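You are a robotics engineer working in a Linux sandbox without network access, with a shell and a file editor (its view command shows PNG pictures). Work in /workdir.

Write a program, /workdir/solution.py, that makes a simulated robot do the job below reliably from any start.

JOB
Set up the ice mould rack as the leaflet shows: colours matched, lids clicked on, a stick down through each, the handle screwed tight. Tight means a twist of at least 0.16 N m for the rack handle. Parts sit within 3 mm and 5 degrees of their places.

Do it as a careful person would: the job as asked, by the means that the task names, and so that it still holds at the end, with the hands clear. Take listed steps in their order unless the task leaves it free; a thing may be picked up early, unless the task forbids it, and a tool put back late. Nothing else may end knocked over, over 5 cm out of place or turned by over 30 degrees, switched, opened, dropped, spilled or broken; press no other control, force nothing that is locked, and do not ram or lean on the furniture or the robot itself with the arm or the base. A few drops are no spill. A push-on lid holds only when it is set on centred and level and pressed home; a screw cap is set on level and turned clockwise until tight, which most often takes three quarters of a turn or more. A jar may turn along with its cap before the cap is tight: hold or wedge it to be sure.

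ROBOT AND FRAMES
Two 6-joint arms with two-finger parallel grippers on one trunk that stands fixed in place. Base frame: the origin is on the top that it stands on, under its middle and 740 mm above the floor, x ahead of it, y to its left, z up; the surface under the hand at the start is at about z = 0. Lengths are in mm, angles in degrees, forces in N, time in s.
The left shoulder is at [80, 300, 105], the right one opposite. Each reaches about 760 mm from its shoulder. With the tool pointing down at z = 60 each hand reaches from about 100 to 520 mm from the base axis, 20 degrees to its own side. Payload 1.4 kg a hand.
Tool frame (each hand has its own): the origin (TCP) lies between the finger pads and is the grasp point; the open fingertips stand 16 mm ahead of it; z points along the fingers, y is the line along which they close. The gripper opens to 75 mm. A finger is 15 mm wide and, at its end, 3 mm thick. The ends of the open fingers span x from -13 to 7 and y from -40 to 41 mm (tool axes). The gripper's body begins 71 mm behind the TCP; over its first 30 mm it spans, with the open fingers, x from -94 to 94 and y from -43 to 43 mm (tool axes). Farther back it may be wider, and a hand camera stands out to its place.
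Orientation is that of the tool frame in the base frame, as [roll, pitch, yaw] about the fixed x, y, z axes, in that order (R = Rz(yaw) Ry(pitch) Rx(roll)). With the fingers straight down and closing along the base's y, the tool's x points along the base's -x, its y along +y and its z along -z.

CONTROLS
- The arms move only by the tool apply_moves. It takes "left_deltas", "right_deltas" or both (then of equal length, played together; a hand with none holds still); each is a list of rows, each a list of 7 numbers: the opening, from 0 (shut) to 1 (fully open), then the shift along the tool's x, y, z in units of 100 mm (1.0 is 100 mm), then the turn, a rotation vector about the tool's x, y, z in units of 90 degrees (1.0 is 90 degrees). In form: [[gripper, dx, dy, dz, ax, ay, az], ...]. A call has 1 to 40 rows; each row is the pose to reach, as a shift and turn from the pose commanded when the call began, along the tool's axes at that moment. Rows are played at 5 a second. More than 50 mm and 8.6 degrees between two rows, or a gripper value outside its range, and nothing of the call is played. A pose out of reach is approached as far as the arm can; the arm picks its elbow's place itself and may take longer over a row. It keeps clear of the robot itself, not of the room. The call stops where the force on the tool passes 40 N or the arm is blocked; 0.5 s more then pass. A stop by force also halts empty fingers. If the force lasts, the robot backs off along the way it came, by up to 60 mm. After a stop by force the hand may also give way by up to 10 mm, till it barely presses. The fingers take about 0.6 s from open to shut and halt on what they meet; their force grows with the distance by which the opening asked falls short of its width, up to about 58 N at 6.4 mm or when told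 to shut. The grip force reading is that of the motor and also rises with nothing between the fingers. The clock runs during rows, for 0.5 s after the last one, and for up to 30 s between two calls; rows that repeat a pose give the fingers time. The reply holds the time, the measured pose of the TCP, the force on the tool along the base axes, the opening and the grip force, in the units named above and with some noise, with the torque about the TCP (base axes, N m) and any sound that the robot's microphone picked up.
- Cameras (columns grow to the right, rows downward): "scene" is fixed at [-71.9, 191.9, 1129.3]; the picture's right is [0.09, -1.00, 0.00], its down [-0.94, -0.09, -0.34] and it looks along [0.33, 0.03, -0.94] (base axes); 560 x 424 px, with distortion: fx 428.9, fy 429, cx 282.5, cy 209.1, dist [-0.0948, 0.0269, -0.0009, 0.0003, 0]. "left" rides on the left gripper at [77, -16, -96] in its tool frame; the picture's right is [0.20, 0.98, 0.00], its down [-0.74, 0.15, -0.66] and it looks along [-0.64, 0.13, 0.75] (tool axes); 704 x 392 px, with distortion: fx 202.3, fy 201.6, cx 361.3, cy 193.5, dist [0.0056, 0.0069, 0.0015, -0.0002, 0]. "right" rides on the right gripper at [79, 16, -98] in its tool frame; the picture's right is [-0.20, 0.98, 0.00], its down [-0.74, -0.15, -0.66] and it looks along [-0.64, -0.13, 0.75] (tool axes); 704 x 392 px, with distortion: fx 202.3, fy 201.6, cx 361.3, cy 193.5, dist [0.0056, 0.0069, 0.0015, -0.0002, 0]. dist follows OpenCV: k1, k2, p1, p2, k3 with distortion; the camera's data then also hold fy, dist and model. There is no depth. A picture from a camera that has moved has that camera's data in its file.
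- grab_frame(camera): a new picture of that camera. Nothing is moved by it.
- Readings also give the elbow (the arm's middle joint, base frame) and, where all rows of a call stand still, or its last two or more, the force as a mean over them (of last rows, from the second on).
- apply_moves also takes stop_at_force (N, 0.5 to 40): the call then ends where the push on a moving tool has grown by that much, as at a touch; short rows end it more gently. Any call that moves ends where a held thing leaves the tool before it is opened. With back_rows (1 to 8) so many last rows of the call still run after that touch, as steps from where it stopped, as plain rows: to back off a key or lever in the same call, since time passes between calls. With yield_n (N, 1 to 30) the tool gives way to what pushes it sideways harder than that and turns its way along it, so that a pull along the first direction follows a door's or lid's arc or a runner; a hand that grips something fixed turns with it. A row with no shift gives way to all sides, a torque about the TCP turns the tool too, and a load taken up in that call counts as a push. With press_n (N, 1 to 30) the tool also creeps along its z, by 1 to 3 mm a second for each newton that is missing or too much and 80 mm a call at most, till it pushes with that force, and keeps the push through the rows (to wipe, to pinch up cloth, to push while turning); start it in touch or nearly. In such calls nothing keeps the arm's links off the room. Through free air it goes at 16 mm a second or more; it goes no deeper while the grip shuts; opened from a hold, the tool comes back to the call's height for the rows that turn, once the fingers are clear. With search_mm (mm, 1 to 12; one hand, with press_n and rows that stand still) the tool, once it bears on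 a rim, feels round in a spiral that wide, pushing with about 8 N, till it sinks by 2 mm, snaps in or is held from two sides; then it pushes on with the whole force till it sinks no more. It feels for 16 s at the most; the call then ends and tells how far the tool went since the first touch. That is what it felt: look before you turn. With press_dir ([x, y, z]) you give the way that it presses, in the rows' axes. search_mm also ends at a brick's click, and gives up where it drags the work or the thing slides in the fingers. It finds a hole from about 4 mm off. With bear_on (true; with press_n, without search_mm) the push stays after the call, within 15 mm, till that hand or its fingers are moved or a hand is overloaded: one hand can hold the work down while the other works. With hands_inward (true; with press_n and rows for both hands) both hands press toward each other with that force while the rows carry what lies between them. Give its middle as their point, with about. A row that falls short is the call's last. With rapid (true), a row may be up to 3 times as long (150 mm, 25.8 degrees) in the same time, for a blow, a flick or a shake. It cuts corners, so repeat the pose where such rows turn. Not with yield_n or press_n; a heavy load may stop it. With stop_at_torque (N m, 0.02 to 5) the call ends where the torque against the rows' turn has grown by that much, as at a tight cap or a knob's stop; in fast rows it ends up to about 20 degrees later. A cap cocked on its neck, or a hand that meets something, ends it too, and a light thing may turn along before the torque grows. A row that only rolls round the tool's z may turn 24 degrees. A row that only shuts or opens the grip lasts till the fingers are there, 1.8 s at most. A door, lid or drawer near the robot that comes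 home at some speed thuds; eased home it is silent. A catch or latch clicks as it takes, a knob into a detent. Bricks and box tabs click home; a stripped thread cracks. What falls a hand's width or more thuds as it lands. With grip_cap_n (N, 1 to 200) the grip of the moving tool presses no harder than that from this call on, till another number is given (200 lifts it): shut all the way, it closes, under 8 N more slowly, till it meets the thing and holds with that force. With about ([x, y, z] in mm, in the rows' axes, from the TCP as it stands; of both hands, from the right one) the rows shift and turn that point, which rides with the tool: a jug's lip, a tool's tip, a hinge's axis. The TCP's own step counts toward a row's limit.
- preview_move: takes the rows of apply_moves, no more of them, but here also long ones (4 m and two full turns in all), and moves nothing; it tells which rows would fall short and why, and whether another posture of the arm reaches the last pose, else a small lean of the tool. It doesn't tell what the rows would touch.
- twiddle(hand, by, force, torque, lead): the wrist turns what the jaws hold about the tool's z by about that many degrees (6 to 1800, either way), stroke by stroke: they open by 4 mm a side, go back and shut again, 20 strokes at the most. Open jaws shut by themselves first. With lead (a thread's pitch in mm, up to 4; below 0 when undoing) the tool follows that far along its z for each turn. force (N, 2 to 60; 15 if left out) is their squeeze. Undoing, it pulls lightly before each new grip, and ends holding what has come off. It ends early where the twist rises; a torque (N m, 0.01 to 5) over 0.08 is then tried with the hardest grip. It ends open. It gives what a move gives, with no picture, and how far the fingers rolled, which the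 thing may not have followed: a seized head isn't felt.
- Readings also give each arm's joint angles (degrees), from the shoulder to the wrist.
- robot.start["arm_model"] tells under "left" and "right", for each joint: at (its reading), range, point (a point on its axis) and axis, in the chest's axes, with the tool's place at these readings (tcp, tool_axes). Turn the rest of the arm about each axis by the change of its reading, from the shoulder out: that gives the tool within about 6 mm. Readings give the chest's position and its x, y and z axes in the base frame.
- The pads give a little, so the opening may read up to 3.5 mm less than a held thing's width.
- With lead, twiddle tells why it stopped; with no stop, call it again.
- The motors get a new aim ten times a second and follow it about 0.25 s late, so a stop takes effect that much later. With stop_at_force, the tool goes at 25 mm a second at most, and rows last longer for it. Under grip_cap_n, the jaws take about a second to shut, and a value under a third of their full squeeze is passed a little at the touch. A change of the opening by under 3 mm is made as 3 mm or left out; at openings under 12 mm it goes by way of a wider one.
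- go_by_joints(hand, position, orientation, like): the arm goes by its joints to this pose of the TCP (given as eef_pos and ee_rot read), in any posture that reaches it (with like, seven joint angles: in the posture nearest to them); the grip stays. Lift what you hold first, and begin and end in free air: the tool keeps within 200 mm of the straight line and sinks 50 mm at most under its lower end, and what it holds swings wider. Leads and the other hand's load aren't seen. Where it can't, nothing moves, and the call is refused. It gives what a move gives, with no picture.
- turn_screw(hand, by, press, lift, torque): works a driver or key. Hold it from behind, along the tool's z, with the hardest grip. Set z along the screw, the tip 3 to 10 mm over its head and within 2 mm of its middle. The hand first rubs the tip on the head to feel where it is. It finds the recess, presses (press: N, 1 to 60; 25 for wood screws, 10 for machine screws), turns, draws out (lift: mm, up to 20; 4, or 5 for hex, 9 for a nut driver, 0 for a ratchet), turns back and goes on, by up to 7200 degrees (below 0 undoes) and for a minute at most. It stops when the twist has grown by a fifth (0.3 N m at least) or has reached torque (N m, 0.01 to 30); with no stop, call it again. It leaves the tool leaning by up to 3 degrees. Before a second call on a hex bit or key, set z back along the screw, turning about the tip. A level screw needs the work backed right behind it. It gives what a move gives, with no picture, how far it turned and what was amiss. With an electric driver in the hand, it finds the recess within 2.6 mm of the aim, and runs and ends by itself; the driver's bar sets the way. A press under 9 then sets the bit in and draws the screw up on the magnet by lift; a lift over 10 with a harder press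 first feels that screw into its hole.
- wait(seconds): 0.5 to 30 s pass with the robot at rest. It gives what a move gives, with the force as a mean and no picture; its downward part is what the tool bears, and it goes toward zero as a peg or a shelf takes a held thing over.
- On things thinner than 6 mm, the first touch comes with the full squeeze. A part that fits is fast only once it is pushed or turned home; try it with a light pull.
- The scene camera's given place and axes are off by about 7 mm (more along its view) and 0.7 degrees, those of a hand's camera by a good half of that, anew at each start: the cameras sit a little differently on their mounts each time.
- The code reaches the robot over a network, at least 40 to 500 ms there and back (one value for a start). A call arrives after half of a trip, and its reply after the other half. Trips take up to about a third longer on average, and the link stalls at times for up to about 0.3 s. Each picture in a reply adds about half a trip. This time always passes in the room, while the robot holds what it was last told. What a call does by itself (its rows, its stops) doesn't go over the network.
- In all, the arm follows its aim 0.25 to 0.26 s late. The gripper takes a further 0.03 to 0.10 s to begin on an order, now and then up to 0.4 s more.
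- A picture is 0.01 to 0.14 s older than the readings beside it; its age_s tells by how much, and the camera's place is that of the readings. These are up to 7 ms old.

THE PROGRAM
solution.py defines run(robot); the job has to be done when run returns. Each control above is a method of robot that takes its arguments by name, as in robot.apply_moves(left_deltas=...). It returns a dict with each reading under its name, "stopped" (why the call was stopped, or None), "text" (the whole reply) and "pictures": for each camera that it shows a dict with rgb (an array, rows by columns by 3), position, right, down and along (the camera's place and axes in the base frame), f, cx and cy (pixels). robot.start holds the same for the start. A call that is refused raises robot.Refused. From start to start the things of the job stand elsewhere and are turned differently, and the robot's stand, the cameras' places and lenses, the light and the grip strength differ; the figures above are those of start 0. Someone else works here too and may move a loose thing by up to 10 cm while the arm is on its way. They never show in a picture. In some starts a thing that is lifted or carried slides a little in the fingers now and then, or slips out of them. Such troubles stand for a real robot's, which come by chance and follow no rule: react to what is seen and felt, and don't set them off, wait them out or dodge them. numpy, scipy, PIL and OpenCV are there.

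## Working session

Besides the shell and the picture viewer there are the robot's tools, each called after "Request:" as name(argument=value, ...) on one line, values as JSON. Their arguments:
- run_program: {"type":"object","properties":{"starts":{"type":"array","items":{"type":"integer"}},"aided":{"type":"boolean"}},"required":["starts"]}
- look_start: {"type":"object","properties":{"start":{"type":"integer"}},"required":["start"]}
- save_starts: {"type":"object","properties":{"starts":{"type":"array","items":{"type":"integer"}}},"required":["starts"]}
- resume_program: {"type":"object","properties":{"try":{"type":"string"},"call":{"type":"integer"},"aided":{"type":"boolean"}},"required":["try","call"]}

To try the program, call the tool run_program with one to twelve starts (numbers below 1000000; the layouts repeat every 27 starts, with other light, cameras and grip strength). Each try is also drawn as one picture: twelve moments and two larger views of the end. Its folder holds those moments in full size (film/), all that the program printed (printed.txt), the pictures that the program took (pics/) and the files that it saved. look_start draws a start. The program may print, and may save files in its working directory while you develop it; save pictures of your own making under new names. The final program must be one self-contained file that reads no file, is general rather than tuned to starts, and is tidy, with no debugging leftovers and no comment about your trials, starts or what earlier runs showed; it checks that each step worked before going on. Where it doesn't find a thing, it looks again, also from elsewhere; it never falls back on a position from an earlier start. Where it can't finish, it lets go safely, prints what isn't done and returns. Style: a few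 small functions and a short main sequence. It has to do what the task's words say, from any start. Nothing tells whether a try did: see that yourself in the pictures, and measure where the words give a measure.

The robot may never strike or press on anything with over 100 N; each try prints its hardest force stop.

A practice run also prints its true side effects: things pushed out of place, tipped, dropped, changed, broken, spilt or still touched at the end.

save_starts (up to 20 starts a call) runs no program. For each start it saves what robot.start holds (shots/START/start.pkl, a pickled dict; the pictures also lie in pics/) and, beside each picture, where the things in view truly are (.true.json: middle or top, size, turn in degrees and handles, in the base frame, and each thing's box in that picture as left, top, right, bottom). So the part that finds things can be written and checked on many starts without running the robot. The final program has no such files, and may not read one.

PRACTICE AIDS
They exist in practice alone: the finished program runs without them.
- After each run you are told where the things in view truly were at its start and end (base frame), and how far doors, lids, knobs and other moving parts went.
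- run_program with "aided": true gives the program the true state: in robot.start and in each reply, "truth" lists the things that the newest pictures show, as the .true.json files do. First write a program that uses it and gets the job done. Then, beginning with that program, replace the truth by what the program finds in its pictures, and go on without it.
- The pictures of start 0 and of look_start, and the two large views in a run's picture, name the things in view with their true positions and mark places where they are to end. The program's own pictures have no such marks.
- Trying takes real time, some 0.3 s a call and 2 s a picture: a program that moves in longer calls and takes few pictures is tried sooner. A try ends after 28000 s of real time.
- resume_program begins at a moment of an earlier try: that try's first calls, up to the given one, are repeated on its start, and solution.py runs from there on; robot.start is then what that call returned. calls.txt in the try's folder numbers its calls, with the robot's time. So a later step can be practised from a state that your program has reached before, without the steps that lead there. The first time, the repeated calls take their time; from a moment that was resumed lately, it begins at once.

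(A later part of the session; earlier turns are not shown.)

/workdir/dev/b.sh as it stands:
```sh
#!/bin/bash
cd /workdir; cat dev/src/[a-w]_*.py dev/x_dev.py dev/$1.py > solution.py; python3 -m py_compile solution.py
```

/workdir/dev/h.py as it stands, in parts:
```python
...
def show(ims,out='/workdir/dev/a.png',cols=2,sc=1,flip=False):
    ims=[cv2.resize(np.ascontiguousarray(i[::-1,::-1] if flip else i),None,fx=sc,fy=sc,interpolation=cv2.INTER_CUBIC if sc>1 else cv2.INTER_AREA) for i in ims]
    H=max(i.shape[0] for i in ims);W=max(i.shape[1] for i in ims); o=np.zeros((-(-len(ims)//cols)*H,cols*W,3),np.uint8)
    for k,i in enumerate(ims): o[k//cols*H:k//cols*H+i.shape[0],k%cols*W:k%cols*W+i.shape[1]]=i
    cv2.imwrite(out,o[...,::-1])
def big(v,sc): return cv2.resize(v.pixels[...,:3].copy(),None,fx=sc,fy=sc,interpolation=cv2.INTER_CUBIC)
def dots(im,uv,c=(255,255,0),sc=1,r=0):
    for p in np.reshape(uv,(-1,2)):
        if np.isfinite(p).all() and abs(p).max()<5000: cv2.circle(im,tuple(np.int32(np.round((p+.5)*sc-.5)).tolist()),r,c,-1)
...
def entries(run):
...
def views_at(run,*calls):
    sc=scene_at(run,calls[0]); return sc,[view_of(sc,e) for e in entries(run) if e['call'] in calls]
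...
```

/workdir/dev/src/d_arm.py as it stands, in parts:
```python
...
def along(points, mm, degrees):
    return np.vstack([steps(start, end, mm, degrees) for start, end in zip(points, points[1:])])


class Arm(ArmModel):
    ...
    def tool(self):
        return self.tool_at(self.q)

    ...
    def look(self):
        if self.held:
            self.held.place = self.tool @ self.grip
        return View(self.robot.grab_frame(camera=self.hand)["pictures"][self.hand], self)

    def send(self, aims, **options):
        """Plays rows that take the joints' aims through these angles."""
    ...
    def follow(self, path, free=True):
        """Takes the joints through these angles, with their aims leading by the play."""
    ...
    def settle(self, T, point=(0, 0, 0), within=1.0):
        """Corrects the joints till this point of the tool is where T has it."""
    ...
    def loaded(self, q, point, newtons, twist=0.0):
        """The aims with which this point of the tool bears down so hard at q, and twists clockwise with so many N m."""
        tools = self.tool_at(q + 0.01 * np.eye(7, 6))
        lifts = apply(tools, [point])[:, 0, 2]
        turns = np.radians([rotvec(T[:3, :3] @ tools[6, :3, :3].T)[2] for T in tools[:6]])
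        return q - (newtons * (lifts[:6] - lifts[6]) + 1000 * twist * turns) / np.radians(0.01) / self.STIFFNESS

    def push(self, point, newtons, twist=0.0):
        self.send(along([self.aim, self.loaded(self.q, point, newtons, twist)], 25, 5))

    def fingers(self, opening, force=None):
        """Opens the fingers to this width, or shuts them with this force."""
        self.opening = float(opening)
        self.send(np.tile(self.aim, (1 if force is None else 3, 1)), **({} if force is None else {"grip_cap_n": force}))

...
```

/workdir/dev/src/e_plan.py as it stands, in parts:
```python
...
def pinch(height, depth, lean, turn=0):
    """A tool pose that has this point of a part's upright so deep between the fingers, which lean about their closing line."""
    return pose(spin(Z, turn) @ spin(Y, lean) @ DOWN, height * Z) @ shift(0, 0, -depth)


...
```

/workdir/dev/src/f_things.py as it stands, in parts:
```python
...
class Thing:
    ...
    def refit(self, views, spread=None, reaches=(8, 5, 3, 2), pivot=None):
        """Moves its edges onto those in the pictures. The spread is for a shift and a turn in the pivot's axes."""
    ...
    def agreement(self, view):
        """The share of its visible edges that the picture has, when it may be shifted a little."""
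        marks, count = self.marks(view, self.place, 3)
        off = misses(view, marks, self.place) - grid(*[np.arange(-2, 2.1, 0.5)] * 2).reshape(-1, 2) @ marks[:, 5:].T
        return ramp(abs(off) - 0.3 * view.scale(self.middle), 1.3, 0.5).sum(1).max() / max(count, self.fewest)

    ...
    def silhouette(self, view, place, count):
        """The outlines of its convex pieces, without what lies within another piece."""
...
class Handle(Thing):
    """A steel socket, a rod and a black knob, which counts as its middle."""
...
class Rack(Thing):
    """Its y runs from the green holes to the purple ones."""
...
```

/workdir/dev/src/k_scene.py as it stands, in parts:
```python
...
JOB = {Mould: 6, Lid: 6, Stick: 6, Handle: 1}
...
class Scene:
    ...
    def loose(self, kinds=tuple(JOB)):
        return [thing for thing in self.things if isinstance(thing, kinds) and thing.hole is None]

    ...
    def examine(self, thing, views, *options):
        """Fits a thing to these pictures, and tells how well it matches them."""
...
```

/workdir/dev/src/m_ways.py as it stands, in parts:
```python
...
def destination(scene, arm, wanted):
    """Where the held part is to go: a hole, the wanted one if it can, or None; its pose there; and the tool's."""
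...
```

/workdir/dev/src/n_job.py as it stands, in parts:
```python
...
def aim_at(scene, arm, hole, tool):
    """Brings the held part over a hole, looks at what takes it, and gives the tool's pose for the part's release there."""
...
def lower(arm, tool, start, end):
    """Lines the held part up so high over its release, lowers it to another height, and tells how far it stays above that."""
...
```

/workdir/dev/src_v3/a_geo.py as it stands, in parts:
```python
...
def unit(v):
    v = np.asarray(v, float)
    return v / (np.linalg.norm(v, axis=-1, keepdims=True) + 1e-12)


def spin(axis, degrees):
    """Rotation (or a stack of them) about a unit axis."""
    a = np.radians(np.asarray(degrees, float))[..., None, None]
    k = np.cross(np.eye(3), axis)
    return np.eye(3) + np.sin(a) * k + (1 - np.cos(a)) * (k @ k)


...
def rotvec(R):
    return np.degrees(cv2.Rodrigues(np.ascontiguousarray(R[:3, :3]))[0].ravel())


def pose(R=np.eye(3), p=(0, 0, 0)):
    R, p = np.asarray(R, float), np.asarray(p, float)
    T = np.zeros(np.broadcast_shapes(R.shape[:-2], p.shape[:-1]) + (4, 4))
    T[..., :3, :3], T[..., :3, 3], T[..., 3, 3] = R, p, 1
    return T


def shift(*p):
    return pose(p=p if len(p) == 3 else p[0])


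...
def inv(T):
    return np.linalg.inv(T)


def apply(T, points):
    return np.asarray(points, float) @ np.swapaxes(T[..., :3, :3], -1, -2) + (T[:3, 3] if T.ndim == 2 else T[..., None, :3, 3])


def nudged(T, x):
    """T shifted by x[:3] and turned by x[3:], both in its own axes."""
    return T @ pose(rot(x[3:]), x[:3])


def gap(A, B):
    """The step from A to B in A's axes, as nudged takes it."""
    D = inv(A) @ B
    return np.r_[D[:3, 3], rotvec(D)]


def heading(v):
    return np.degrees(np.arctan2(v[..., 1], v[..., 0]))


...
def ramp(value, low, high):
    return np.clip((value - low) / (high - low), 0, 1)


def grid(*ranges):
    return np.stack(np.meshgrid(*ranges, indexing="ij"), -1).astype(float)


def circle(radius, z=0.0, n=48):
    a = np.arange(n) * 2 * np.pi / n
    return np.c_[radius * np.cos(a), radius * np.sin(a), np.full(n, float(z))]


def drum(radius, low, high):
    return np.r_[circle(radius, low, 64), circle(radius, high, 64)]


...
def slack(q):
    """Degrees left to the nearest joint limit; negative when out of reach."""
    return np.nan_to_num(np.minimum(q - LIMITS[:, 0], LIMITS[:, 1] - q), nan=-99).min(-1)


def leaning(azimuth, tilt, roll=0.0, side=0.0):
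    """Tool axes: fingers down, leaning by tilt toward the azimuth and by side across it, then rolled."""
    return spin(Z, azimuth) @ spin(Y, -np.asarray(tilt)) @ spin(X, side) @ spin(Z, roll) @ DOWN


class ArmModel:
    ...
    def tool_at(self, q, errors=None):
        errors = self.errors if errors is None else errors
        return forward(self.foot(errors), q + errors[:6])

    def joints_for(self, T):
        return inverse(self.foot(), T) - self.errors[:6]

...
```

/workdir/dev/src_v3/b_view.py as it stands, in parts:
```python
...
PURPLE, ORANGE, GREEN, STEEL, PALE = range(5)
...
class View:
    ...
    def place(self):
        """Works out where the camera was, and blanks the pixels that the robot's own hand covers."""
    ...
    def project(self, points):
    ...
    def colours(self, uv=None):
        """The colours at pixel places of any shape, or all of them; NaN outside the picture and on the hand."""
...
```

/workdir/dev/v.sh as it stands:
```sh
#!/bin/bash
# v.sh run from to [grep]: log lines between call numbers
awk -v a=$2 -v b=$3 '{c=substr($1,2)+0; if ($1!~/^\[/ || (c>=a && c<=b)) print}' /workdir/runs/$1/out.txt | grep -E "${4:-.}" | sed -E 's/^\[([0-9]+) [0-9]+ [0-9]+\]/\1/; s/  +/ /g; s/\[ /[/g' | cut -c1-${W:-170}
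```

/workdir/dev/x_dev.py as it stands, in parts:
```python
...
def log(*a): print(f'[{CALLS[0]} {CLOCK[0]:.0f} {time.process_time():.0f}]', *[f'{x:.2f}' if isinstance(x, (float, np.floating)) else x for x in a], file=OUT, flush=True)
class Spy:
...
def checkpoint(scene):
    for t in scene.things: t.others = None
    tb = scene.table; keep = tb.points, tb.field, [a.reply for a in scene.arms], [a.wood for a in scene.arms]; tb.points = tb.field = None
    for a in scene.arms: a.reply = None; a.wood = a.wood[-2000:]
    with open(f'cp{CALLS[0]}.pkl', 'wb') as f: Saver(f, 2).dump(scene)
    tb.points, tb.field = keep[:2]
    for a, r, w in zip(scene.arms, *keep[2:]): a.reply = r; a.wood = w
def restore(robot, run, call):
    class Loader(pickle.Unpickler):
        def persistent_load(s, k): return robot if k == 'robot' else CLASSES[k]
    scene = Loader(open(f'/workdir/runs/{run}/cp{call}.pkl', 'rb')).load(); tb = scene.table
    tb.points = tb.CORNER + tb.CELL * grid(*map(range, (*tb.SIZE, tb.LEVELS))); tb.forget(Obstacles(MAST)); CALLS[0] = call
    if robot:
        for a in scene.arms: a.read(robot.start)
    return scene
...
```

Request:
resume_program(try="020_start8", call=101)

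```text
start 8: the program ran to its end; ended at 206 s after 24 calls; force stops 0; side effects: ice handle is still touched; picture: runs/021_start8/film.png
truly, at the start (base frame, mm): ice mould rack middle [282.0, 248.0, 31.0], turned -87.0 degrees; purple ice mould middle [323.0, 515.0, 43.0], turned -90.0 degrees; lolly stick middle [395.0, 75.0, 65.0], turned -90.0 degrees; purple ice mould middle [342.0, 431.0, 43.0], turned 139.0 degrees; lolly stick middle [395.0, 39.0, 65.0], turned -90.0 degrees; orange ice mould middle [239.0, 427.0, 43.0], turned -28.0 degrees; lolly stick middle [395.0, 3.0, 65.0], turned -90.0 degrees; orange ice mould middle [473.0, 396.0, 34.0], turned 63.0 degrees; lolly stick middle [395.0, -33.0, 65.0], turned -90.0 degrees; green ice mould middle [512.0, 536.0, 35.0], turned -92.0 degrees; lolly stick middle [395.0, -69.0, 65.0], turned -90.0 degrees; green ice mould middle [136.0, 648.0, 35.0], turned 19.0 degrees; lolly stick middle [395.0, -105.0, 65.0], turned -90.0 degrees; purple mould lid middle [184.0, -91.0, 18.0], turned 18.0 degrees; purple mould lid middle [323.0, -15.0, 21.0], turned -90.0 degrees; orange mould lid middle [102.0, 110.0, 13.0], turned 8.0 degrees
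truly, at the end (base frame, mm): ice mould rack middle [282.0, 248.0, 31.0], turned -87.0 degrees; purple ice mould middle [323.0, 515.0, 43.0], turned -90.0 degrees; lolly stick middle [395.0, 75.0, 65.0], turned -90.0 degrees; purple ice mould middle [342.0, 431.0, 43.0], turned 139.0 degrees; lolly stick middle [395.0, 39.0, 65.0], turned -90.0 degrees; orange ice mould middle [239.0, 427.0, 43.0], turned -28.0 degrees; lolly stick middle [395.0, 3.0, 65.0], turned -90.0 degrees; orange ice mould middle [473.0, 396.0, 34.0], turned 63.0 degrees; lolly stick middle [395.0, -33.0, 65.0], turned -90.0 degrees; green ice mould middle [512.0, 536.0, 35.0], turned -92.0 degrees; lolly stick middle [395.0, -69.0, 65.0], turned -90.0 degrees; green ice mould middle [136.0, 648.0, 35.0], turned 19.0 degrees; lolly stick middle [395.0, -105.0, 65.0], turned -90.0 degrees; purple mould lid middle [184.0, -91.0, 18.0], turned 18.0 degrees; purple mould lid middle [323.0, -15.0, 21.0], turned -90.0 degrees; orange mould lid middle [102.0, 110.0, 13.0], turned 8.0 degrees
```

```bash
cd /workdir/dev; ./v.sh 021_start8 0 200 | grep -v '^ '; python3 - <<'E'
from h import *
E=entries('021_start8'); print([e['call'] for e in E])
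ims=[cv2.imread(e['file'])[...,::-1][:, 150:550].copy() for e in E]
show(ims,cols=4,sc=0.9)
E
```

```text
101 [[0. -0. 1. -106.1]
101 [-1.1 -0.1 9.3] 89.87
101 14 [(np.float64(3.623175579348767), array([130., 520., 0.]), 180, 16, np.float64(19.4397158697167)), (np.float64(3.7509886682502005), array([170., 480., 0.]), 180, 16
101 [[111.1 19.8 127.7 83.2 -63.4 -35.6]
107 down [0.8 -0.6 -0.8 -0.3 -0.3 0.1] [1.3 -0.6 1.3] 31.20
108 1 [0.5 -1.4 -1.9] [0.3 0.1 0. ] [1.4 -0.8 4.6] 31.20
110 2 [-0. -1.9 -4. ] [0.8 0.8 -0.4] [0. 0.4 3.8] 31.20
111 3 [-2. -2.2 -6.1] [0.6 0.7 -0.1] [-0.3 -1.1 3.4] 31.20
113 4 [-3.4 -2.4 -7.9] [0.7 1.3 0. ] [-0.8 0.1 1.7] 31.20
114 5 [-4.8 -3. -9.9] [0.9 1.6 0.3] [-0.9 -0.5 0. ] 31.20
116 6 [-5.8 -2.8 -11.7] [1.3 1.9 0.2] [-0.2 -0.5 0.9] 31.20
117 7 [-7.1 -3.4 -13.1] [1.6 2. 0.6] [-0.2 -0.1 -0.6] 31.20
119 8 [-7.8 -4.9 -12.5] [2.1 2.1 0.3] [-0.3 0. -1.9] 31.00
120 9 [-5.6 -6.1 -10.9] [2.2 1.2 0. ] [-1.4 -0.2 -1.8] 31.00
[103, 109, 112, 115, 118, 121, 125]
```

View /workdir/dev/a.png

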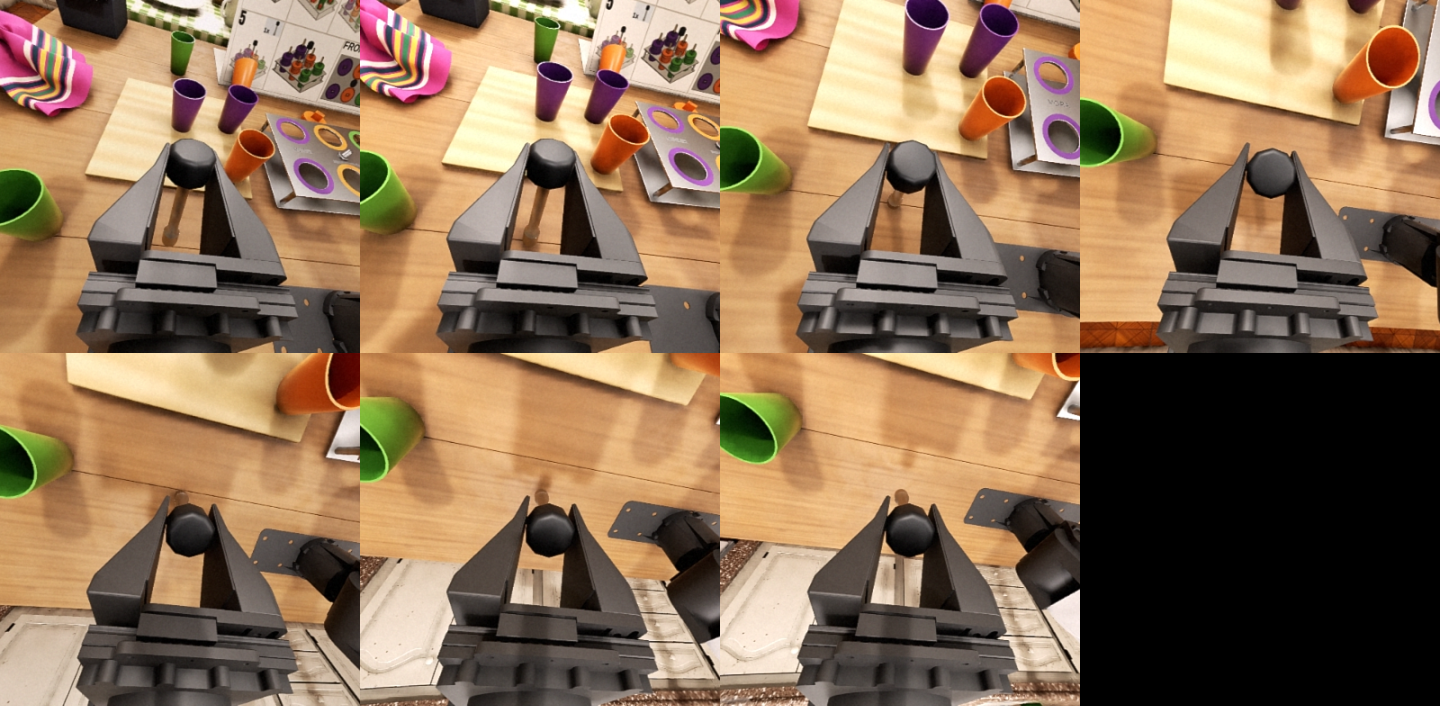

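```bash
cd /workdir/dev; cat > t49.py <<'E'
from h import *
def search(part, view, places):
    points, uv, normal = part.silhouette(view, part.place, 90)
    uv = view.project(apply(places, points))
    steps = np.linalg.norm(view.colours(uv + 1.2 * normal) - view.colours(uv - 1.2 * normal), axis=-1)
    return np.nan_to_num(ramp(steps, 8, 30), nan=0.4).mean(1)
ims=[]
for run,calls,lean,depth in (('021_start8',(125,121),0,2),('020_start8',(97,101),90,9),('019_start6',(159,161),-50,8)):
    sc,V=views_at(run,*calls)
    for v in V:
        part=Handle(v.tool@inv(pinch(105,depth,lean)),STEEL); t=time.time()
        for rng in (1,0.4):
            knob=pose(v.tool[:3,:3],part.middle); g=grid(np.arange(-8,8.1,1)*rng,np.arange(-8,8.1,1)*rng,np.arange(-20,20.1,0.8)*rng).reshape(-1,3)
            places=knob@pose(spin(Y,g[:,2]),np.c_[g[:,0],0*g[:,0],g[:,1]])@inv(knob)@part.place
            s=search(part,v,places); part.place=places[s.argmax()]
        part.refit([v],[3,0.7,2,1,3,1],(3,2),pose(v.tool[:3,:3],part.middle))
        G=inv(v.tool)@part.place; print(run,v.call,apply(G,105*Z),G[:3,3],s.max(),part.agreement(v),time.time()-t)
        im=big(v,4); dots(im,part.silhouette(v,part.place,90)[1],(0,255,255),4,1); c=v.project(apply(part.place,60*Z)).astype(int); y=max(c[1]-110,0)
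        ims.append(im[4*y:4*(y+220),4*(c[0]-35):4*(c[0]+35)])
show(ims,cols=6,sc=0.9)
E
python3 t49.py
```

```text
021_start8 121 [-7.7   0.26 -1.16] [-42.01  -1.46  98.06] 0.69523656 0.7977224196747755 0.6666727066040039
021_start8 125 [-9.15  0.33  0.82] [-40.89  -2.32 100.88] 0.66006905 0.7934764706241341 0.5071289539337158
020_start8 97 [-3.34  0.17  9.54] [-108.15   -0.84    3.26] 0.78934056 0.7639721932276289 0.5890841484069824
020_start8 101 [-3.21  0.1   9.53] [-108.01   -0.95    3.05] 0.7802827 0.747974179543479 0.6049480438232422
019_start6 159 [ 0.82 -0.05 10.55] [86.9   0.83 70.66] 0.6579005 0.6041076935875415 0.6172335147857666
019_start6 161 [6.2  0.19 6.85] [100.2   -0.02  53.64] 0.6614401 0.6733414032118162 0.5911140441894531
```

View /workdir/dev/a.png

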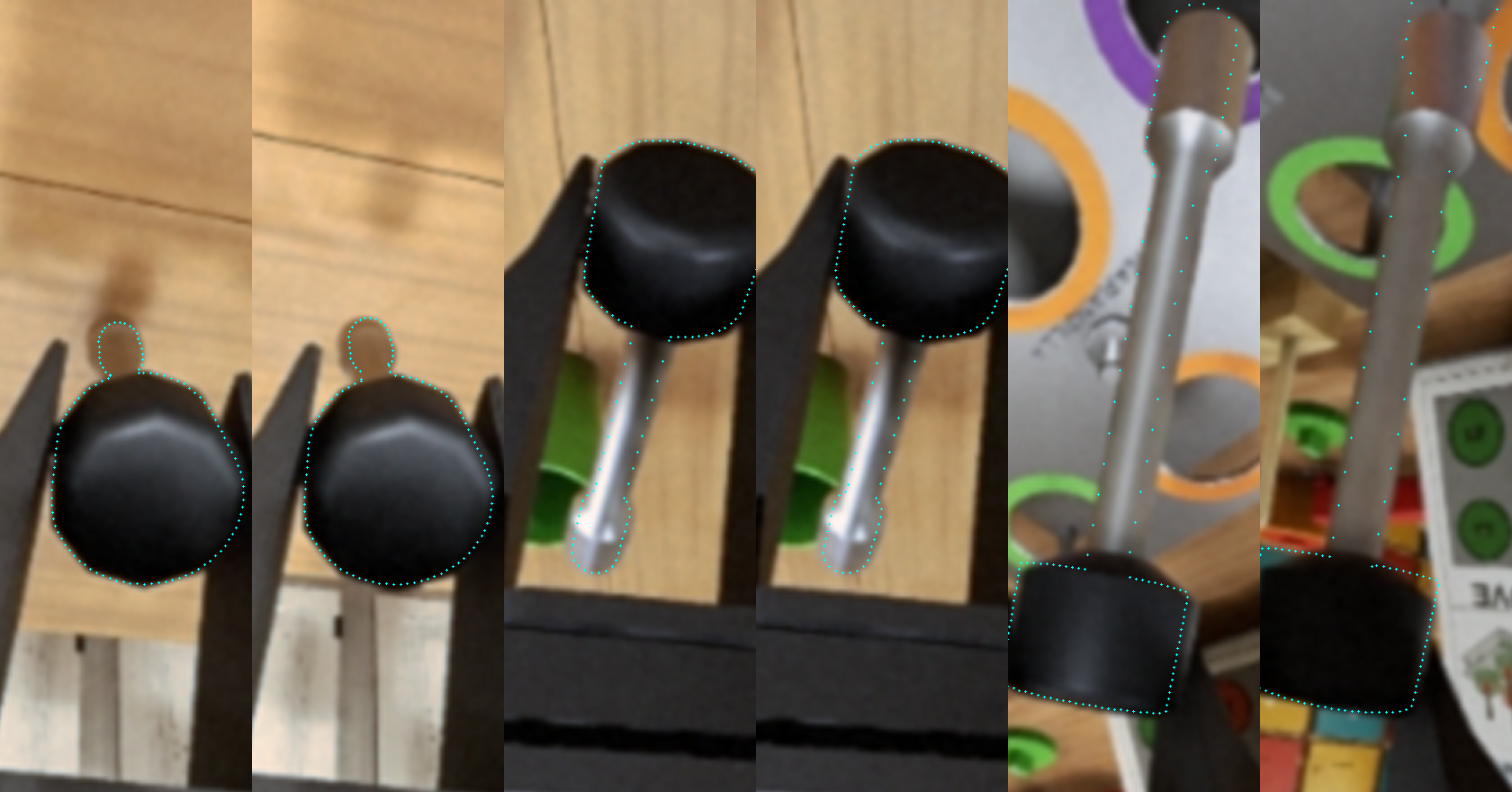

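```bash
cd /workdir/dev; cat > e16.py <<'E'
def run(robot):
    robot = Spy(robot); scene = restore(robot, '021_start8', 125)
    try:
        part = scene.loose(Handle)[0]; arm = scene.arms[0]
        k, f = np.array([-8.5, 0.3, 0]), np.array([-41.5, -2.4, 99.5]); z = unit(k - f); y = unit(Y - z * z[1])
        arm.grip = pose(np.c_[np.cross(y, z), y, z], f); Handle.release = 54; Handle.rises = (30, 22)
        for kk in (Mould, Lid, Stick): del JOB[kk]
        hole, tool = destination(scene, arm, 6); log(hole, arm.joints_for(tool))
        tool = aim_at(scene, arm, hole, tool); foot = arm.grip[:3, 3]
        lower(arm, tool, 14, -2); arm.look()
        arm.push(foot, 6); log('pushed', apply(arm.tool, foot) - apply(tool, foot), arm.force); arm.look()
        checkpoint(scene)
        axis = shift(apply(arm.tool, foot)); T0 = arm.tool; total = 0; a = 0
        at = lambda a: arm.joints_for(axis @ pose(spin(Z, -a)) @ inv(axis) @ T0)
        for stroke in range(8):
            while slack(at(a + 12)) > 2 and a < 108:
                a += 12; total += 12; q = at(a)
                arm.send(along([arm.aim, arm.loaded(q + np.clip(8 * (q - arm.q), -arm.PLAY, arm.PLAY), foot, 8)], 20, 4))
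                lag = rotvec(arm.tool[:3, :3] @ arm.tool_at(arm.aim)[:3, :3].T)[2]
                log('turn', total, apply(arm.tool, foot) - apply(tool, foot), arm.force, np.array(arm.reply[arm.hand + '_ft_torque']) * 100, lag, arm.width)
                if lag > 3: arm.look(); return checkpoint(scene)
            arm.look(); arm.push(foot, 0); arm.fingers(46)
            b = a
            while slack(at(b - 12)) > 2 and b > a - 144: b -= 12
            arm.follow([at(c) for c in range(a, b - 1, -6)]); a = b; arm.look(); checkpoint(scene); arm.fingers(0, 30); log('regrip', a, arm.width)
    except Exception: log(traceback.format_exc())
    checkpoint(scene)
E
./b.sh e16
```

```text
(no output)
```

Request:
resume_program(try="021_start8", call=125)

```text
start 8: the program ran to its end; ended at 338 s after 93 calls; force stops 0; side effects: ice handle is still touched; picture: runs/022_start8/film.png
truly, at the start (base frame, mm): ice mould rack middle [282.0, 248.0, 31.0], turned -87.0 degrees; purple ice mould middle [323.0, 515.0, 43.0], turned -90.0 degrees; lolly stick middle [395.0, 75.0, 65.0], turned -90.0 degrees; purple ice mould middle [342.0, 431.0, 43.0], turned 139.0 degrees; lolly stick middle [395.0, 39.0, 65.0], turned -90.0 degrees; orange ice mould middle [239.0, 427.0, 43.0], turned -28.0 degrees; lolly stick middle [395.0, 3.0, 65.0], turned -90.0 degrees; orange ice mould middle [473.0, 396.0, 34.0], turned 63.0 degrees; lolly stick middle [395.0, -33.0, 65.0], turned -90.0 degrees; green ice mould middle [512.0, 536.0, 35.0], turned -92.0 degrees; lolly stick middle [395.0, -69.0, 65.0], turned -90.0 degrees; green ice mould middle [136.0, 648.0, 35.0], turned 19.0 degrees; lolly stick middle [395.0, -105.0, 65.0], turned -90.0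 degrees; purple mould lid middle [184.0, -91.0, 18.0], turned 18.0 degrees; purple mould lid middle [323.0, -15.0, 21.0], turned -90.0 degrees; orange mould lid middle [102.0, 110.0, 13.0], turned 8.0 degrees
truly, at the end (base frame, mm): ice mould rack middle [281.0, 248.0, 31.0], turned -86.0 degrees; purple ice mould middle [323.0, 515.0, 43.0], turned -90.0 degrees; lolly stick middle [395.0, 75.0, 65.0], turned -90.0 degrees; purple ice mould middle [342.0, 431.0, 43.0], turned 139.0 degrees; lolly stick middle [395.0, 39.0, 65.0], turned -90.0 degrees; orange ice mould middle [239.0, 427.0, 43.0], turned -28.0 degrees; lolly stick middle [395.0, 3.0, 65.0], turned -90.0 degrees; orange ice mould middle [473.0, 396.0, 34.0], turned 63.0 degrees; lolly stick middle [395.0, -33.0, 65.0], turned -90.0 degrees; green ice mould middle [512.0, 536.0, 35.0], turned -92.0 degrees; lolly stick middle [395.0, -69.0, 65.0], turned -90.0 degrees; green ice mould middle [136.0, 648.0, 35.0], turned 19.0 degrees; lolly stick middle [395.0, -105.0, 65.0], turned -90.0 degrees; purple mould lid middle [184.0, -91.0, 18.0], turned 18.0 degrees; purple mould lid middle [323.0, -15.0, 21.0], turned -90.0 degrees; orange mould lid middle [102.0, 110.0, 13.0], turned 8.0 degrees
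```

```bash
cd /workdir/dev; ./v.sh 022_start8 0 300 | awk 'NR<22 || NR%2==0 || NR>60' ; python3 - <<'E'
from h import *
E=entries('022_start8'); print([e['call'] for e in E])
ims=[cv2.imread(e['file'])[...,::-1][40:300, 230:480].copy() for e in E[:10]]
show(ims,cols=5,sc=1.2)
E
```

```text
125 6 [-34.2 -22.4 119.8 74.5 17.1 109.9]
128 rack near [0.3 0.3 0.3 0. 0. -0.3] 1.00 held 0.77
132 lowered [-0.1 1.1 13.9] [0.2 -0.2 -1.6] [1.1 -1.2 0.5]
134 pushed [-4.3 -4. -7.4] [1.5 -0.9 0.9]
141 regrip -60 30.50
142 turn 12 [-1.1 -8.1 -8.6] [0.7 0.5 5.3] [-3. -6. 10.] 0.47 30.50
143 turn 24 [-2.1 -7.2 -8.8] [1.3 0. 7.3] [-2. 3. 11.] 0.42 30.50
144 turn 36 [-3.5 -7.1 -9. ] [0.9 0.2 6.7] [-5. -4. 5.] 0.63 30.50
145 turn 48 [-4.1 -5. -9.3] [0.5 -1.4 5.7] [-15. -3. 5.] 0.91 30.80
146 turn 60 [-5. -4.2 -9.3] [-1. 0.1 6.1] [-32. -11. 5.] 1.16 30.80
152 regrip -60 30.80
153 turn 72 [-0.8 -8.6 -8.3] [2.1 -0.5 8.1] [-16. -2. 1.] 0.32 30.80
154 turn 84 [-2.1 -7.5 -8.4] [0.8 1.3 6. ] [-4. -1. 3.] 0.42 30.80
155 turn 96 [-3. -7.4 -8.5] [1.1 -1.2 8. ] [-8. -2. 6.] 0.43 30.80
156 turn 108 [-3.9 -4.9 -8.8] [1.9 -1.4 8. ] [-3. 8. 5.] 0.70 30.80
157 turn 120 [-5.6 -5.5 -8.7] [1.3 -1.2 8.1] [-3. 8. 4.] 0.84 30.80
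163 regrip -60 30.80
164 turn 132 [-0.5 -8.3 -8.5] [1.9 -1. 6.9] [-6. 18. 5.] 0.29 30.80
165 turn 144 [-1.8 -7.7 -8.7] [0.4 -0.6 8.1] [-9. 8. 5.] 0.57 30.80
166 turn 156 [-2.8 -7. -8.8] [-0.1 -2.3 8.5] [-2. -8. 6.] 0.86 30.80
167 turn 168 [-4.1 -5.7 -9. ] [0. 0.1 5.1] [-24. -33. 8.] 1.38 30.80
168 turn 180 [-5.4 -4.8 -9.3] [2. -0.7 7.1] [-20. 5. 7.] 1.14 30.80
175 turn 192 [-0.1 -8.3 -9.2] [1. -1.8 8.1] [-6. 8. 5.] 0.44 30.80
177 turn 216 [-2.7 -6.7 -9.2] [1.6 0.9 6.2] [-20. -7. 9.] 0.94 30.80
179 turn 240 [-4.9 -3.8 -9.9] [-1.4 -0.1 6.2] [-23. -24. 4.] 1.16 30.80
186 turn 252 [-0.4 -5.9 -8. ] [0.4 0.5 6.7] [-16. -4. 3.] 0.67 30.80
188 turn 276 [-2.2 -5. -8.2] [-1. 0.8 6.4] [-21. -22. 6.] 1.04 30.80
190 turn 300 [-3.5 -3.6 -8.5] [1.4 0.3 5.4] [-23. -2. 6.] 1.52 30.80
197 turn 312 [-0.3 -7.4 -7.9] [2.1 -1.1 8. ] [-11. 9. 4.] 0.23 30.80
199 turn 336 [-2.7 -6.5 -8.4] [3. -1.3 8.3] [-7. 19. 5.] 0.72 30.80
201 turn 360 [-4.5 -3.8 -8.5] [-0.5 -0.9 7. ] [-18. -14. 5.] 1.46 30.80
208 turn 372 [-0.3 -6.9 -7.9] [2.6 -0.7 8.2] [-13. 19. 3.] 0.45 30.80
210 turn 396 [-2.6 -6. -8.4] [-0.4 -1.1 6.1] [-8. -25. 3.] 0.85 30.80
212 turn 420 [-3.6 -3.7 -8.7] [0.5 -0.5 6.2] [-18. -16. 5.] 1.41 30.80
[128, 133, 135, 136, 140, 147, 151, 158, 162, 169, 173, 180, 184, 191, 195, 202, 206, 213, 217]
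```

View /workdir/dev/a.png

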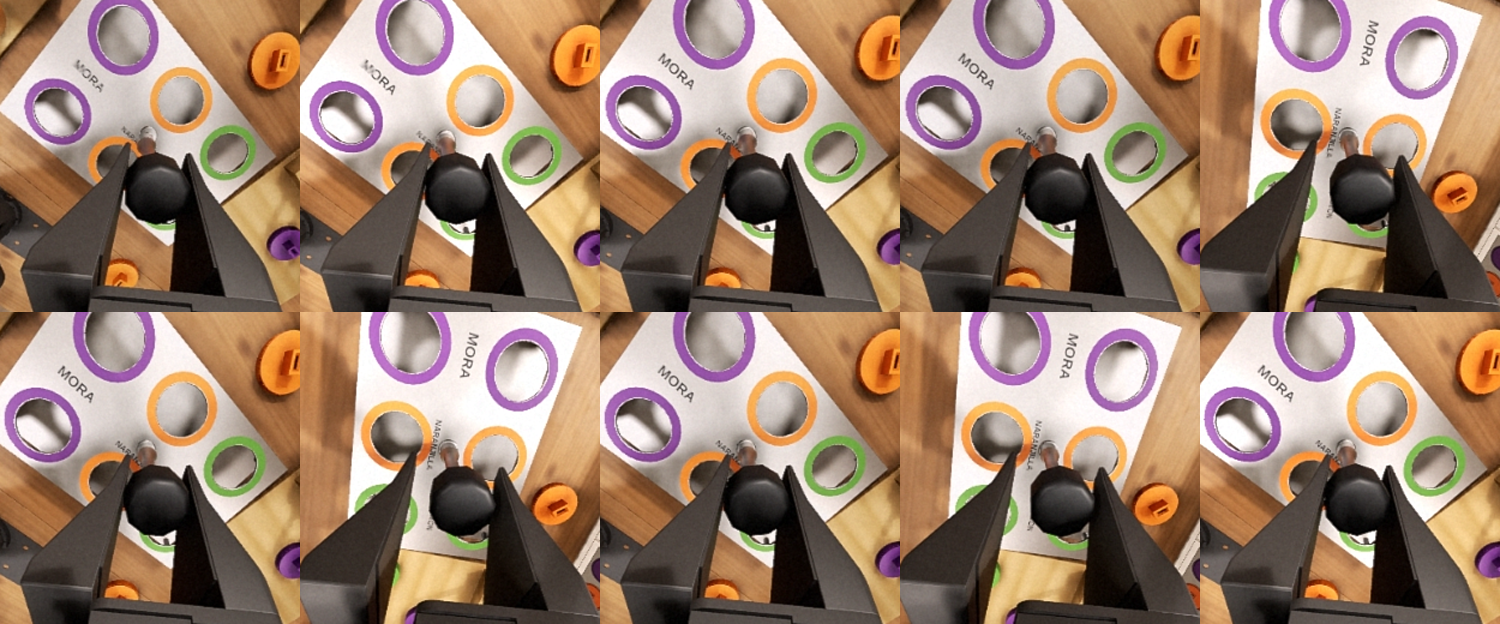

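```bash
cd /workdir/dev; ls ../runs/022_start8/film; python3 - <<'E'
from h import *
Handle.pieces=[drum(15.2,95,116),drum(7.2,0,19),drum(3.9,19,95)]
sc,V=views_at('022_start8',128,133,135,140,151,184,217,213)
ims=[]
for v in V:
    part=Handle(sc.rack.place@shift(0,0,50),STEEL); rk=Rack(sc.rack.place); rk.refit([v]); part.place=rk.place@shift(0,0,50)
    part.refit([v],[6,6,5,3,3,0.01]); G=inv(rk.place)@part.place; print(v.call,gap(sc.rack.place,rk.place),G[:3,3],apply(G,105*Z),part.tilt)
    im=big(v,7); dots(im,v.project(apply(rk.place,np.r_[circle(4,62,16),circle(7,48,16)])),(255,0,0),7,1);dots(im,part.silhouette(v,part.place,60)[1],(0,255,255),7,1)
    c=v.project(apply(rk.place,62*Z)).astype(int); ims.append(im[7*(c[1]-25):7*(c[1]+35),7*(c[0]-25):7*(c[0]+25)])
show(ims,cols=4)
E
```

```text
00_167s.png
01_185s.png
02_196s.png
03_215s.png
04_226s.png
05_238s.png
06_266s.png
07_281s.png
08_296s.png
09_312s.png
10_329s.png
11_338s.png
128 [-0.02  0.01  0.06 -0.    0.   -0.02] [ 1.1   3.5  57.71] [ -2.95  -3.75 162.38] 4.534344376989285
133 [ 0.36  0.89 -0.1  -0.    0.    0.36] [-0.06  0.97 56.86] [  0.45   0.61 161.86] 0.3389741202279922
135 [-0.84  0.21 -0.4  -0.    0.    0.24] [-3.36 -2.9  52.23] [ -0.25  -1.29 157.18] 1.910025336008642
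140 [-3.75  1.92  0.25  0.    0.    0.41] [-0.07  1.36 50.82] [  1.67  -1.4  155.77] 1.7824989412538468
151 [-3.74  2.02  0.28  0.    0.    0.78] [ 1.46 -1.07 51.71] [  1.77  -0.61 156.71] 0.3024436103489212
184 [-3.64  1.72  0.17  0.    0.    0.74] [ 2.65 -3.22 51.51] [  1.6   -0.2  156.46] 1.7403344642807081
213 [-2.93 -0.86 -1.21 -0.    0.    0.5 ] [ 0.31  0.14 49.25] [  1.01  -0.53 154.24] 0.5313245244888827
217 [-3.8   1.18  0.01  0.    0.    0.41] [ 2.83 -3.32 50.54] [  1.78  -0.57 155.5 ] 1.6073554639703735
```

View /workdir/dev/a.png

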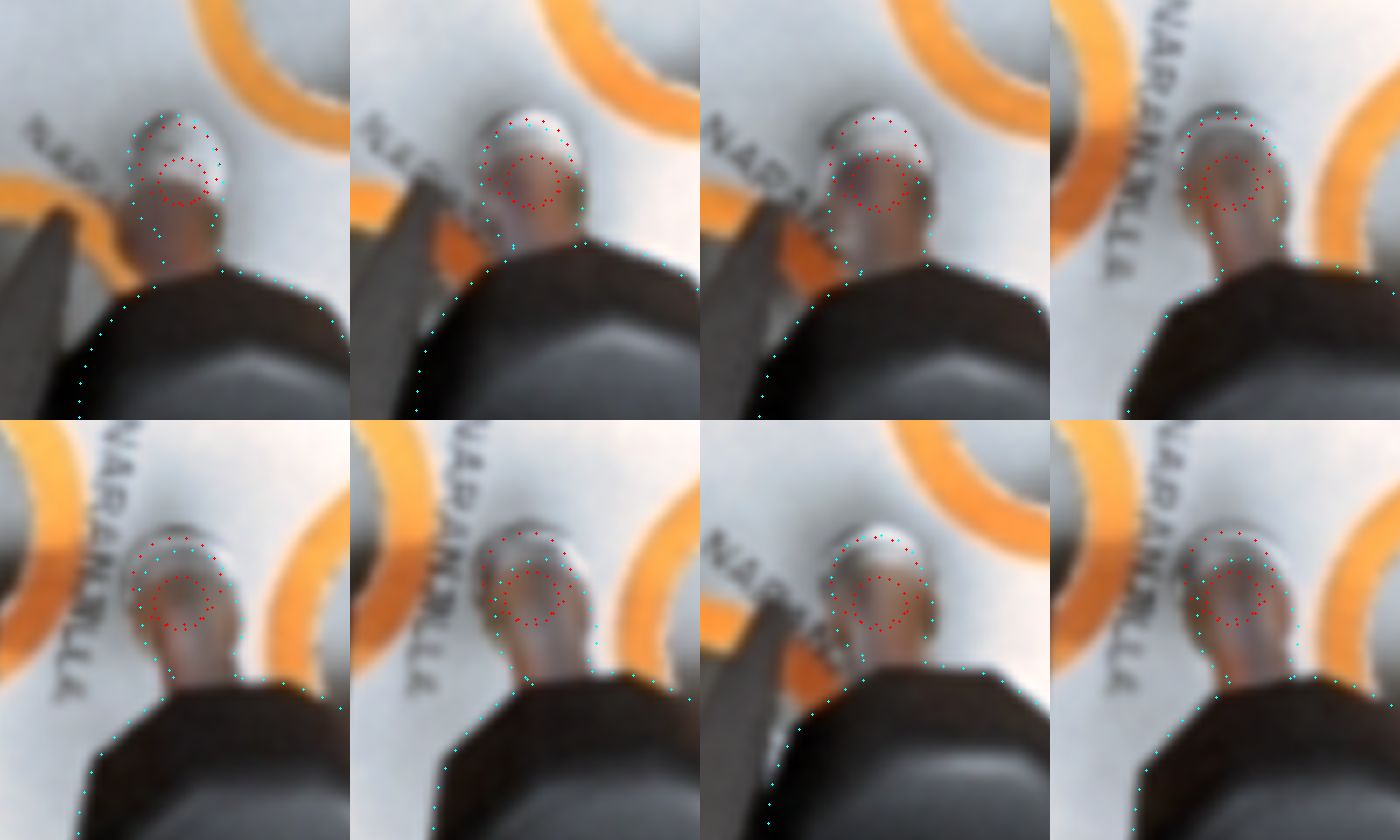

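```bash
cd /workdir/dev; ls ../runs/022_start8/cp*; tail -1 ../runs/022_start8/calls.txt; cat > e17.py <<'E'
def run(robot):
    robot = Spy(robot); scene = restore(robot, '022_start8', 217)
    try:
        part = scene.loose(Handle)[0]; arm = scene.arms[0]; arm.held = None; arm.opening = 46
        v = arm.look(); scene.examine(scene.rack, [v])
        place = scene.rack.place @ shift(0, 0, 51); knob = apply(place, 105 * Z)
        az = heading(knob - arm.base)
        tool = lambda a: pose(leaning(az, 0, -a), knob + 6 * Z)
        at = lambda a: arm.joints_for(tool(a)); total = 0
        log([(a, int(slack(at(a)))) for a in range(-120, 121, 20)])
        for stroke in range(9):
            arm.follow([at(-90)] if stroke == 0 and False else arm.joints_for(np.array([nudged(arm.tool, gap(arm.tool, tool(0)) * f) for f in np.linspace(0.1, 1, 10)] + [tool(a) for a in range(0, -91, -6)])))
            arm.settle(tool(-90)); v = arm.look(); checkpoint(scene); arm.fingers(0, 30)
            part.place = place; part.others = None; part.refit([v], [6, 6, 5, 3, 3, 0.01]); log('regrip', arm.width, part.middle - knob)
            for a in range(-72, 91, 18):
                q = at(a); total += 18
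                arm.send(along([arm.aim, arm.loaded(q + np.clip(8 * (q - arm.q), -arm.PLAY, arm.PLAY), (0, 0, 6), 8)], 20, 5))
                lag = rotvec(arm.tool[:3, :3] @ arm.tool_at(arm.aim)[:3, :3].T)[2]
                log('turn', total, arm.tool[:3, 3] - tool(a)[:3, 3], arm.force, np.array(arm.reply[arm.hand + '_ft_torque']) * 100, lag, arm.width)
                if lag > 3: arm.look(); return checkpoint(scene)
            arm.push((0, 0, 6), 0); arm.fingers(46)
    except Exception: log(traceback.format_exc())
    checkpoint(scene)
E
./b.sh e17
```

```text
../runs/022_start8/cp135.pkl
../runs/022_start8/cp140.pkl
../runs/022_start8/cp151.pkl
../runs/022_start8/cp162.pkl
../runs/022_start8/cp173.pkl
../runs/022_start8/cp184.pkl
../runs/022_start8/cp195.pkl
../runs/022_start8/cp206.pkl
../runs/022_start8/cp217.pkl
../runs/022_start8/cp218.pkl
218 337.9 s apply_moves
```

Request:
resume_program(try="022_start8", call=217)

```text
start 8: the program ran to its end; ended at 505 s after 97 calls; force stops 0; side effects: ice handle is still touched; picture: runs/023_start8/film.png
truly, at the start (base frame, mm): ice mould rack middle [282.0, 248.0, 31.0], turned -87.0 degrees; purple ice mould middle [323.0, 515.0, 43.0], turned -90.0 degrees; lolly stick middle [395.0, 75.0, 65.0], turned -90.0 degrees; purple ice mould middle [342.0, 431.0, 43.0], turned 139.0 degrees; lolly stick middle [395.0, 39.0, 65.0], turned -90.0 degrees; orange ice mould middle [239.0, 427.0, 43.0], turned -28.0 degrees; lolly stick middle [395.0, 3.0, 65.0], turned -90.0 degrees; orange ice mould middle [473.0, 396.0, 34.0], turned 63.0 degrees; lolly stick middle [395.0, -33.0, 65.0], turned -90.0 degrees; green ice mould middle [512.0, 536.0, 35.0], turned -92.0 degrees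; lolly stick middle [395.0, -69.0, 65.0], turned -90.0 degrees; green ice mould middle [136.0, 648.0, 35.0], turned 19.0 degrees; lolly stick middle [395.0, -105.0, 65.0], turned -90.0 degrees; purple mould lid middle [184.0, -91.0, 18.0], turned 18.0 degrees; purple mould lid middle [323.0, -15.0, 21.0], turned -90.0 degrees; orange mould lid middle [102.0, 110.0, 13.0], turned 8.0 degrees
truly, at the end (base frame, mm): ice mould rack middle [281.0, 248.0, 31.0], turned -86.0 degrees; purple ice mould middle [323.0, 515.0, 43.0], turned -90.0 degrees; lolly stick middle [395.0, 75.0, 65.0], turned -90.0 degrees; purple ice mould middle [342.0, 431.0, 43.0], turned 139.0 degrees; lolly stick middle [395.0, 39.0, 65.0], turned -90.0 degrees; orange ice mould middle [239.0, 427.0, 43.0], turned -28.0 degrees; lolly stick middle [395.0, 3.0, 65.0], turned -90.0 degrees; orange ice mould middle [473.0, 396.0, 34.0], turned 63.0 degrees; lolly stick middle [395.0, -33.0, 65.0], turned -90.0 degrees; green ice mould middle [512.0, 536.0, 35.0], turned -92.0 degrees; lolly stick middle [395.0, -69.0, 65.0], turned -90.0 degrees; green ice mould middle [136.0, 648.0, 35.0], turned 19.0 degrees; lolly stick middle [395.0, -105.0, 65.0], turned -90.0 degrees; purple mould lid middle [184.0, -91.0, 18.0], turned 18.0 degrees; purple mould lid middle [323.0, -15.0, 21.0], turned -90.0 degrees; orange mould lid middle [102.0, 110.0, 13.0], turned 8.0 degrees
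```

```bash
cd /workdir/dev; ./v.sh 023_start8 0 400 | awk '/regrip/ || NR%4==0 || NR<3' ; ./v.sh 023_start8 0 400 | tail -4; ls ../runs/023_start8/pics | head -5; cat ../runs/023_start8/printed.txt | tail -3
```

```text
218 [(-120, 3), (-100, 3), (-80, 4), (-60, 4), (-40, 4), (-20, 5), (0, 5), (20, 5), (40, 4), (60, 4), (80, 4), (100, 3), (120, 3)]
223 regrip 31.00 [3.7 1.9 -5.4]
225 turn 36 [3.4 -0.8 -0.7] [0.5 1.1 6.4] [-12. -1. 8.] 1.34 31.00
229 turn 108 [3.8 -3. -0.7] [3. 0.8 9.2] [-31. 21. 8.] 0.95 31.00
233 turn 180 [1.7 -4. -1.4] [1.9 -0.2 7.5] [-9. 4. 11.] 0.57 31.00
241 regrip 31.00 [3.2 1.9 -8.2]
244 turn 234 [4.9 -1.1 -1.2] [-1. 0.7 5.4] [-1. 0. 8.] 1.15 31.00
248 turn 306 [4.2 -4.4 -1.3] [3.9 0.9 8.7] [-32. 20. 7.] 0.86 31.00
258 regrip 31.00 [3.3 1.9 -8.5]
262 turn 432 [4.1 -1.7 -0.8] [-1. 0.8 4.5] [-12. 9. 11.] 1.03 31.00
266 turn 504 [2.8 -4. -1. ] [3.3 0.2 8.6] [-37. 37. 7.] 0.87 30.80
274 regrip 30.80 [3.5 2.5 -9.2]
275 turn 558 [2.8 -0.4 -0.1] [-1.8 0.6 7.1] [0. 4. 6.] 1.15 30.80
279 turn 630 [4. -2.5 -0.1] [1. 1.1 10.8] [-25. 8. 5.] 1.14 30.80
283 turn 702 [2.2 -4.4 -0.5] [3.9 2. 7.7] [-27. 35. 2.] 0.68 30.80
290 regrip 30.80 [3.5 2.3 -8.9]
292 turn 756 [3.5 -0.7 -0.7] [1.1 0.7 8.9] [5. 21. 6.] 1.54 30.80
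296 turn 828 [4. -3. -0.9] [2.5 1.1 9. ] [-6. -6. 5.] 0.94 30.80
300 turn 900 [1.5 -4.3 -1.5] [2.4 -0.9 8.3] [2. 21. 10.] 0.58 30.80
305 regrip 30.50 [3. 2.1 -8.9]
308 turn 954 [3.8 -1.1 -1.5] [-0.5 -0.2 5.7] [3. 16. 7.] 1.44 30.50
312 turn 1026 [3.4 -3.4 -1.5] [2.7 0.9 8.3] [-26. 20. 24.] 2.16 30.50
310 turn 990 [4.2 -2.4 -1.4] [-0.8 0.1 6.4] [2. -5. 8.] 0.94 30.50
311 turn 1008 [3.8 -3.2 -1.4] [2.8 1.2 8.3] [-33. 20. 11.] 1.05 30.50
312 turn 1026 [3.4 -3.4 -1.5] [2.7 0.9 8.3] [-26. 20. 24.] 2.16 30.50
313 turn 1044 [2.1 -2.7 -1.8] [0.4 -0.8 6.9] [-7. 8. 84.] 5.67 31.00
256_left.json
256_left.png
257_left.json
257_left.png
262_left.json
```

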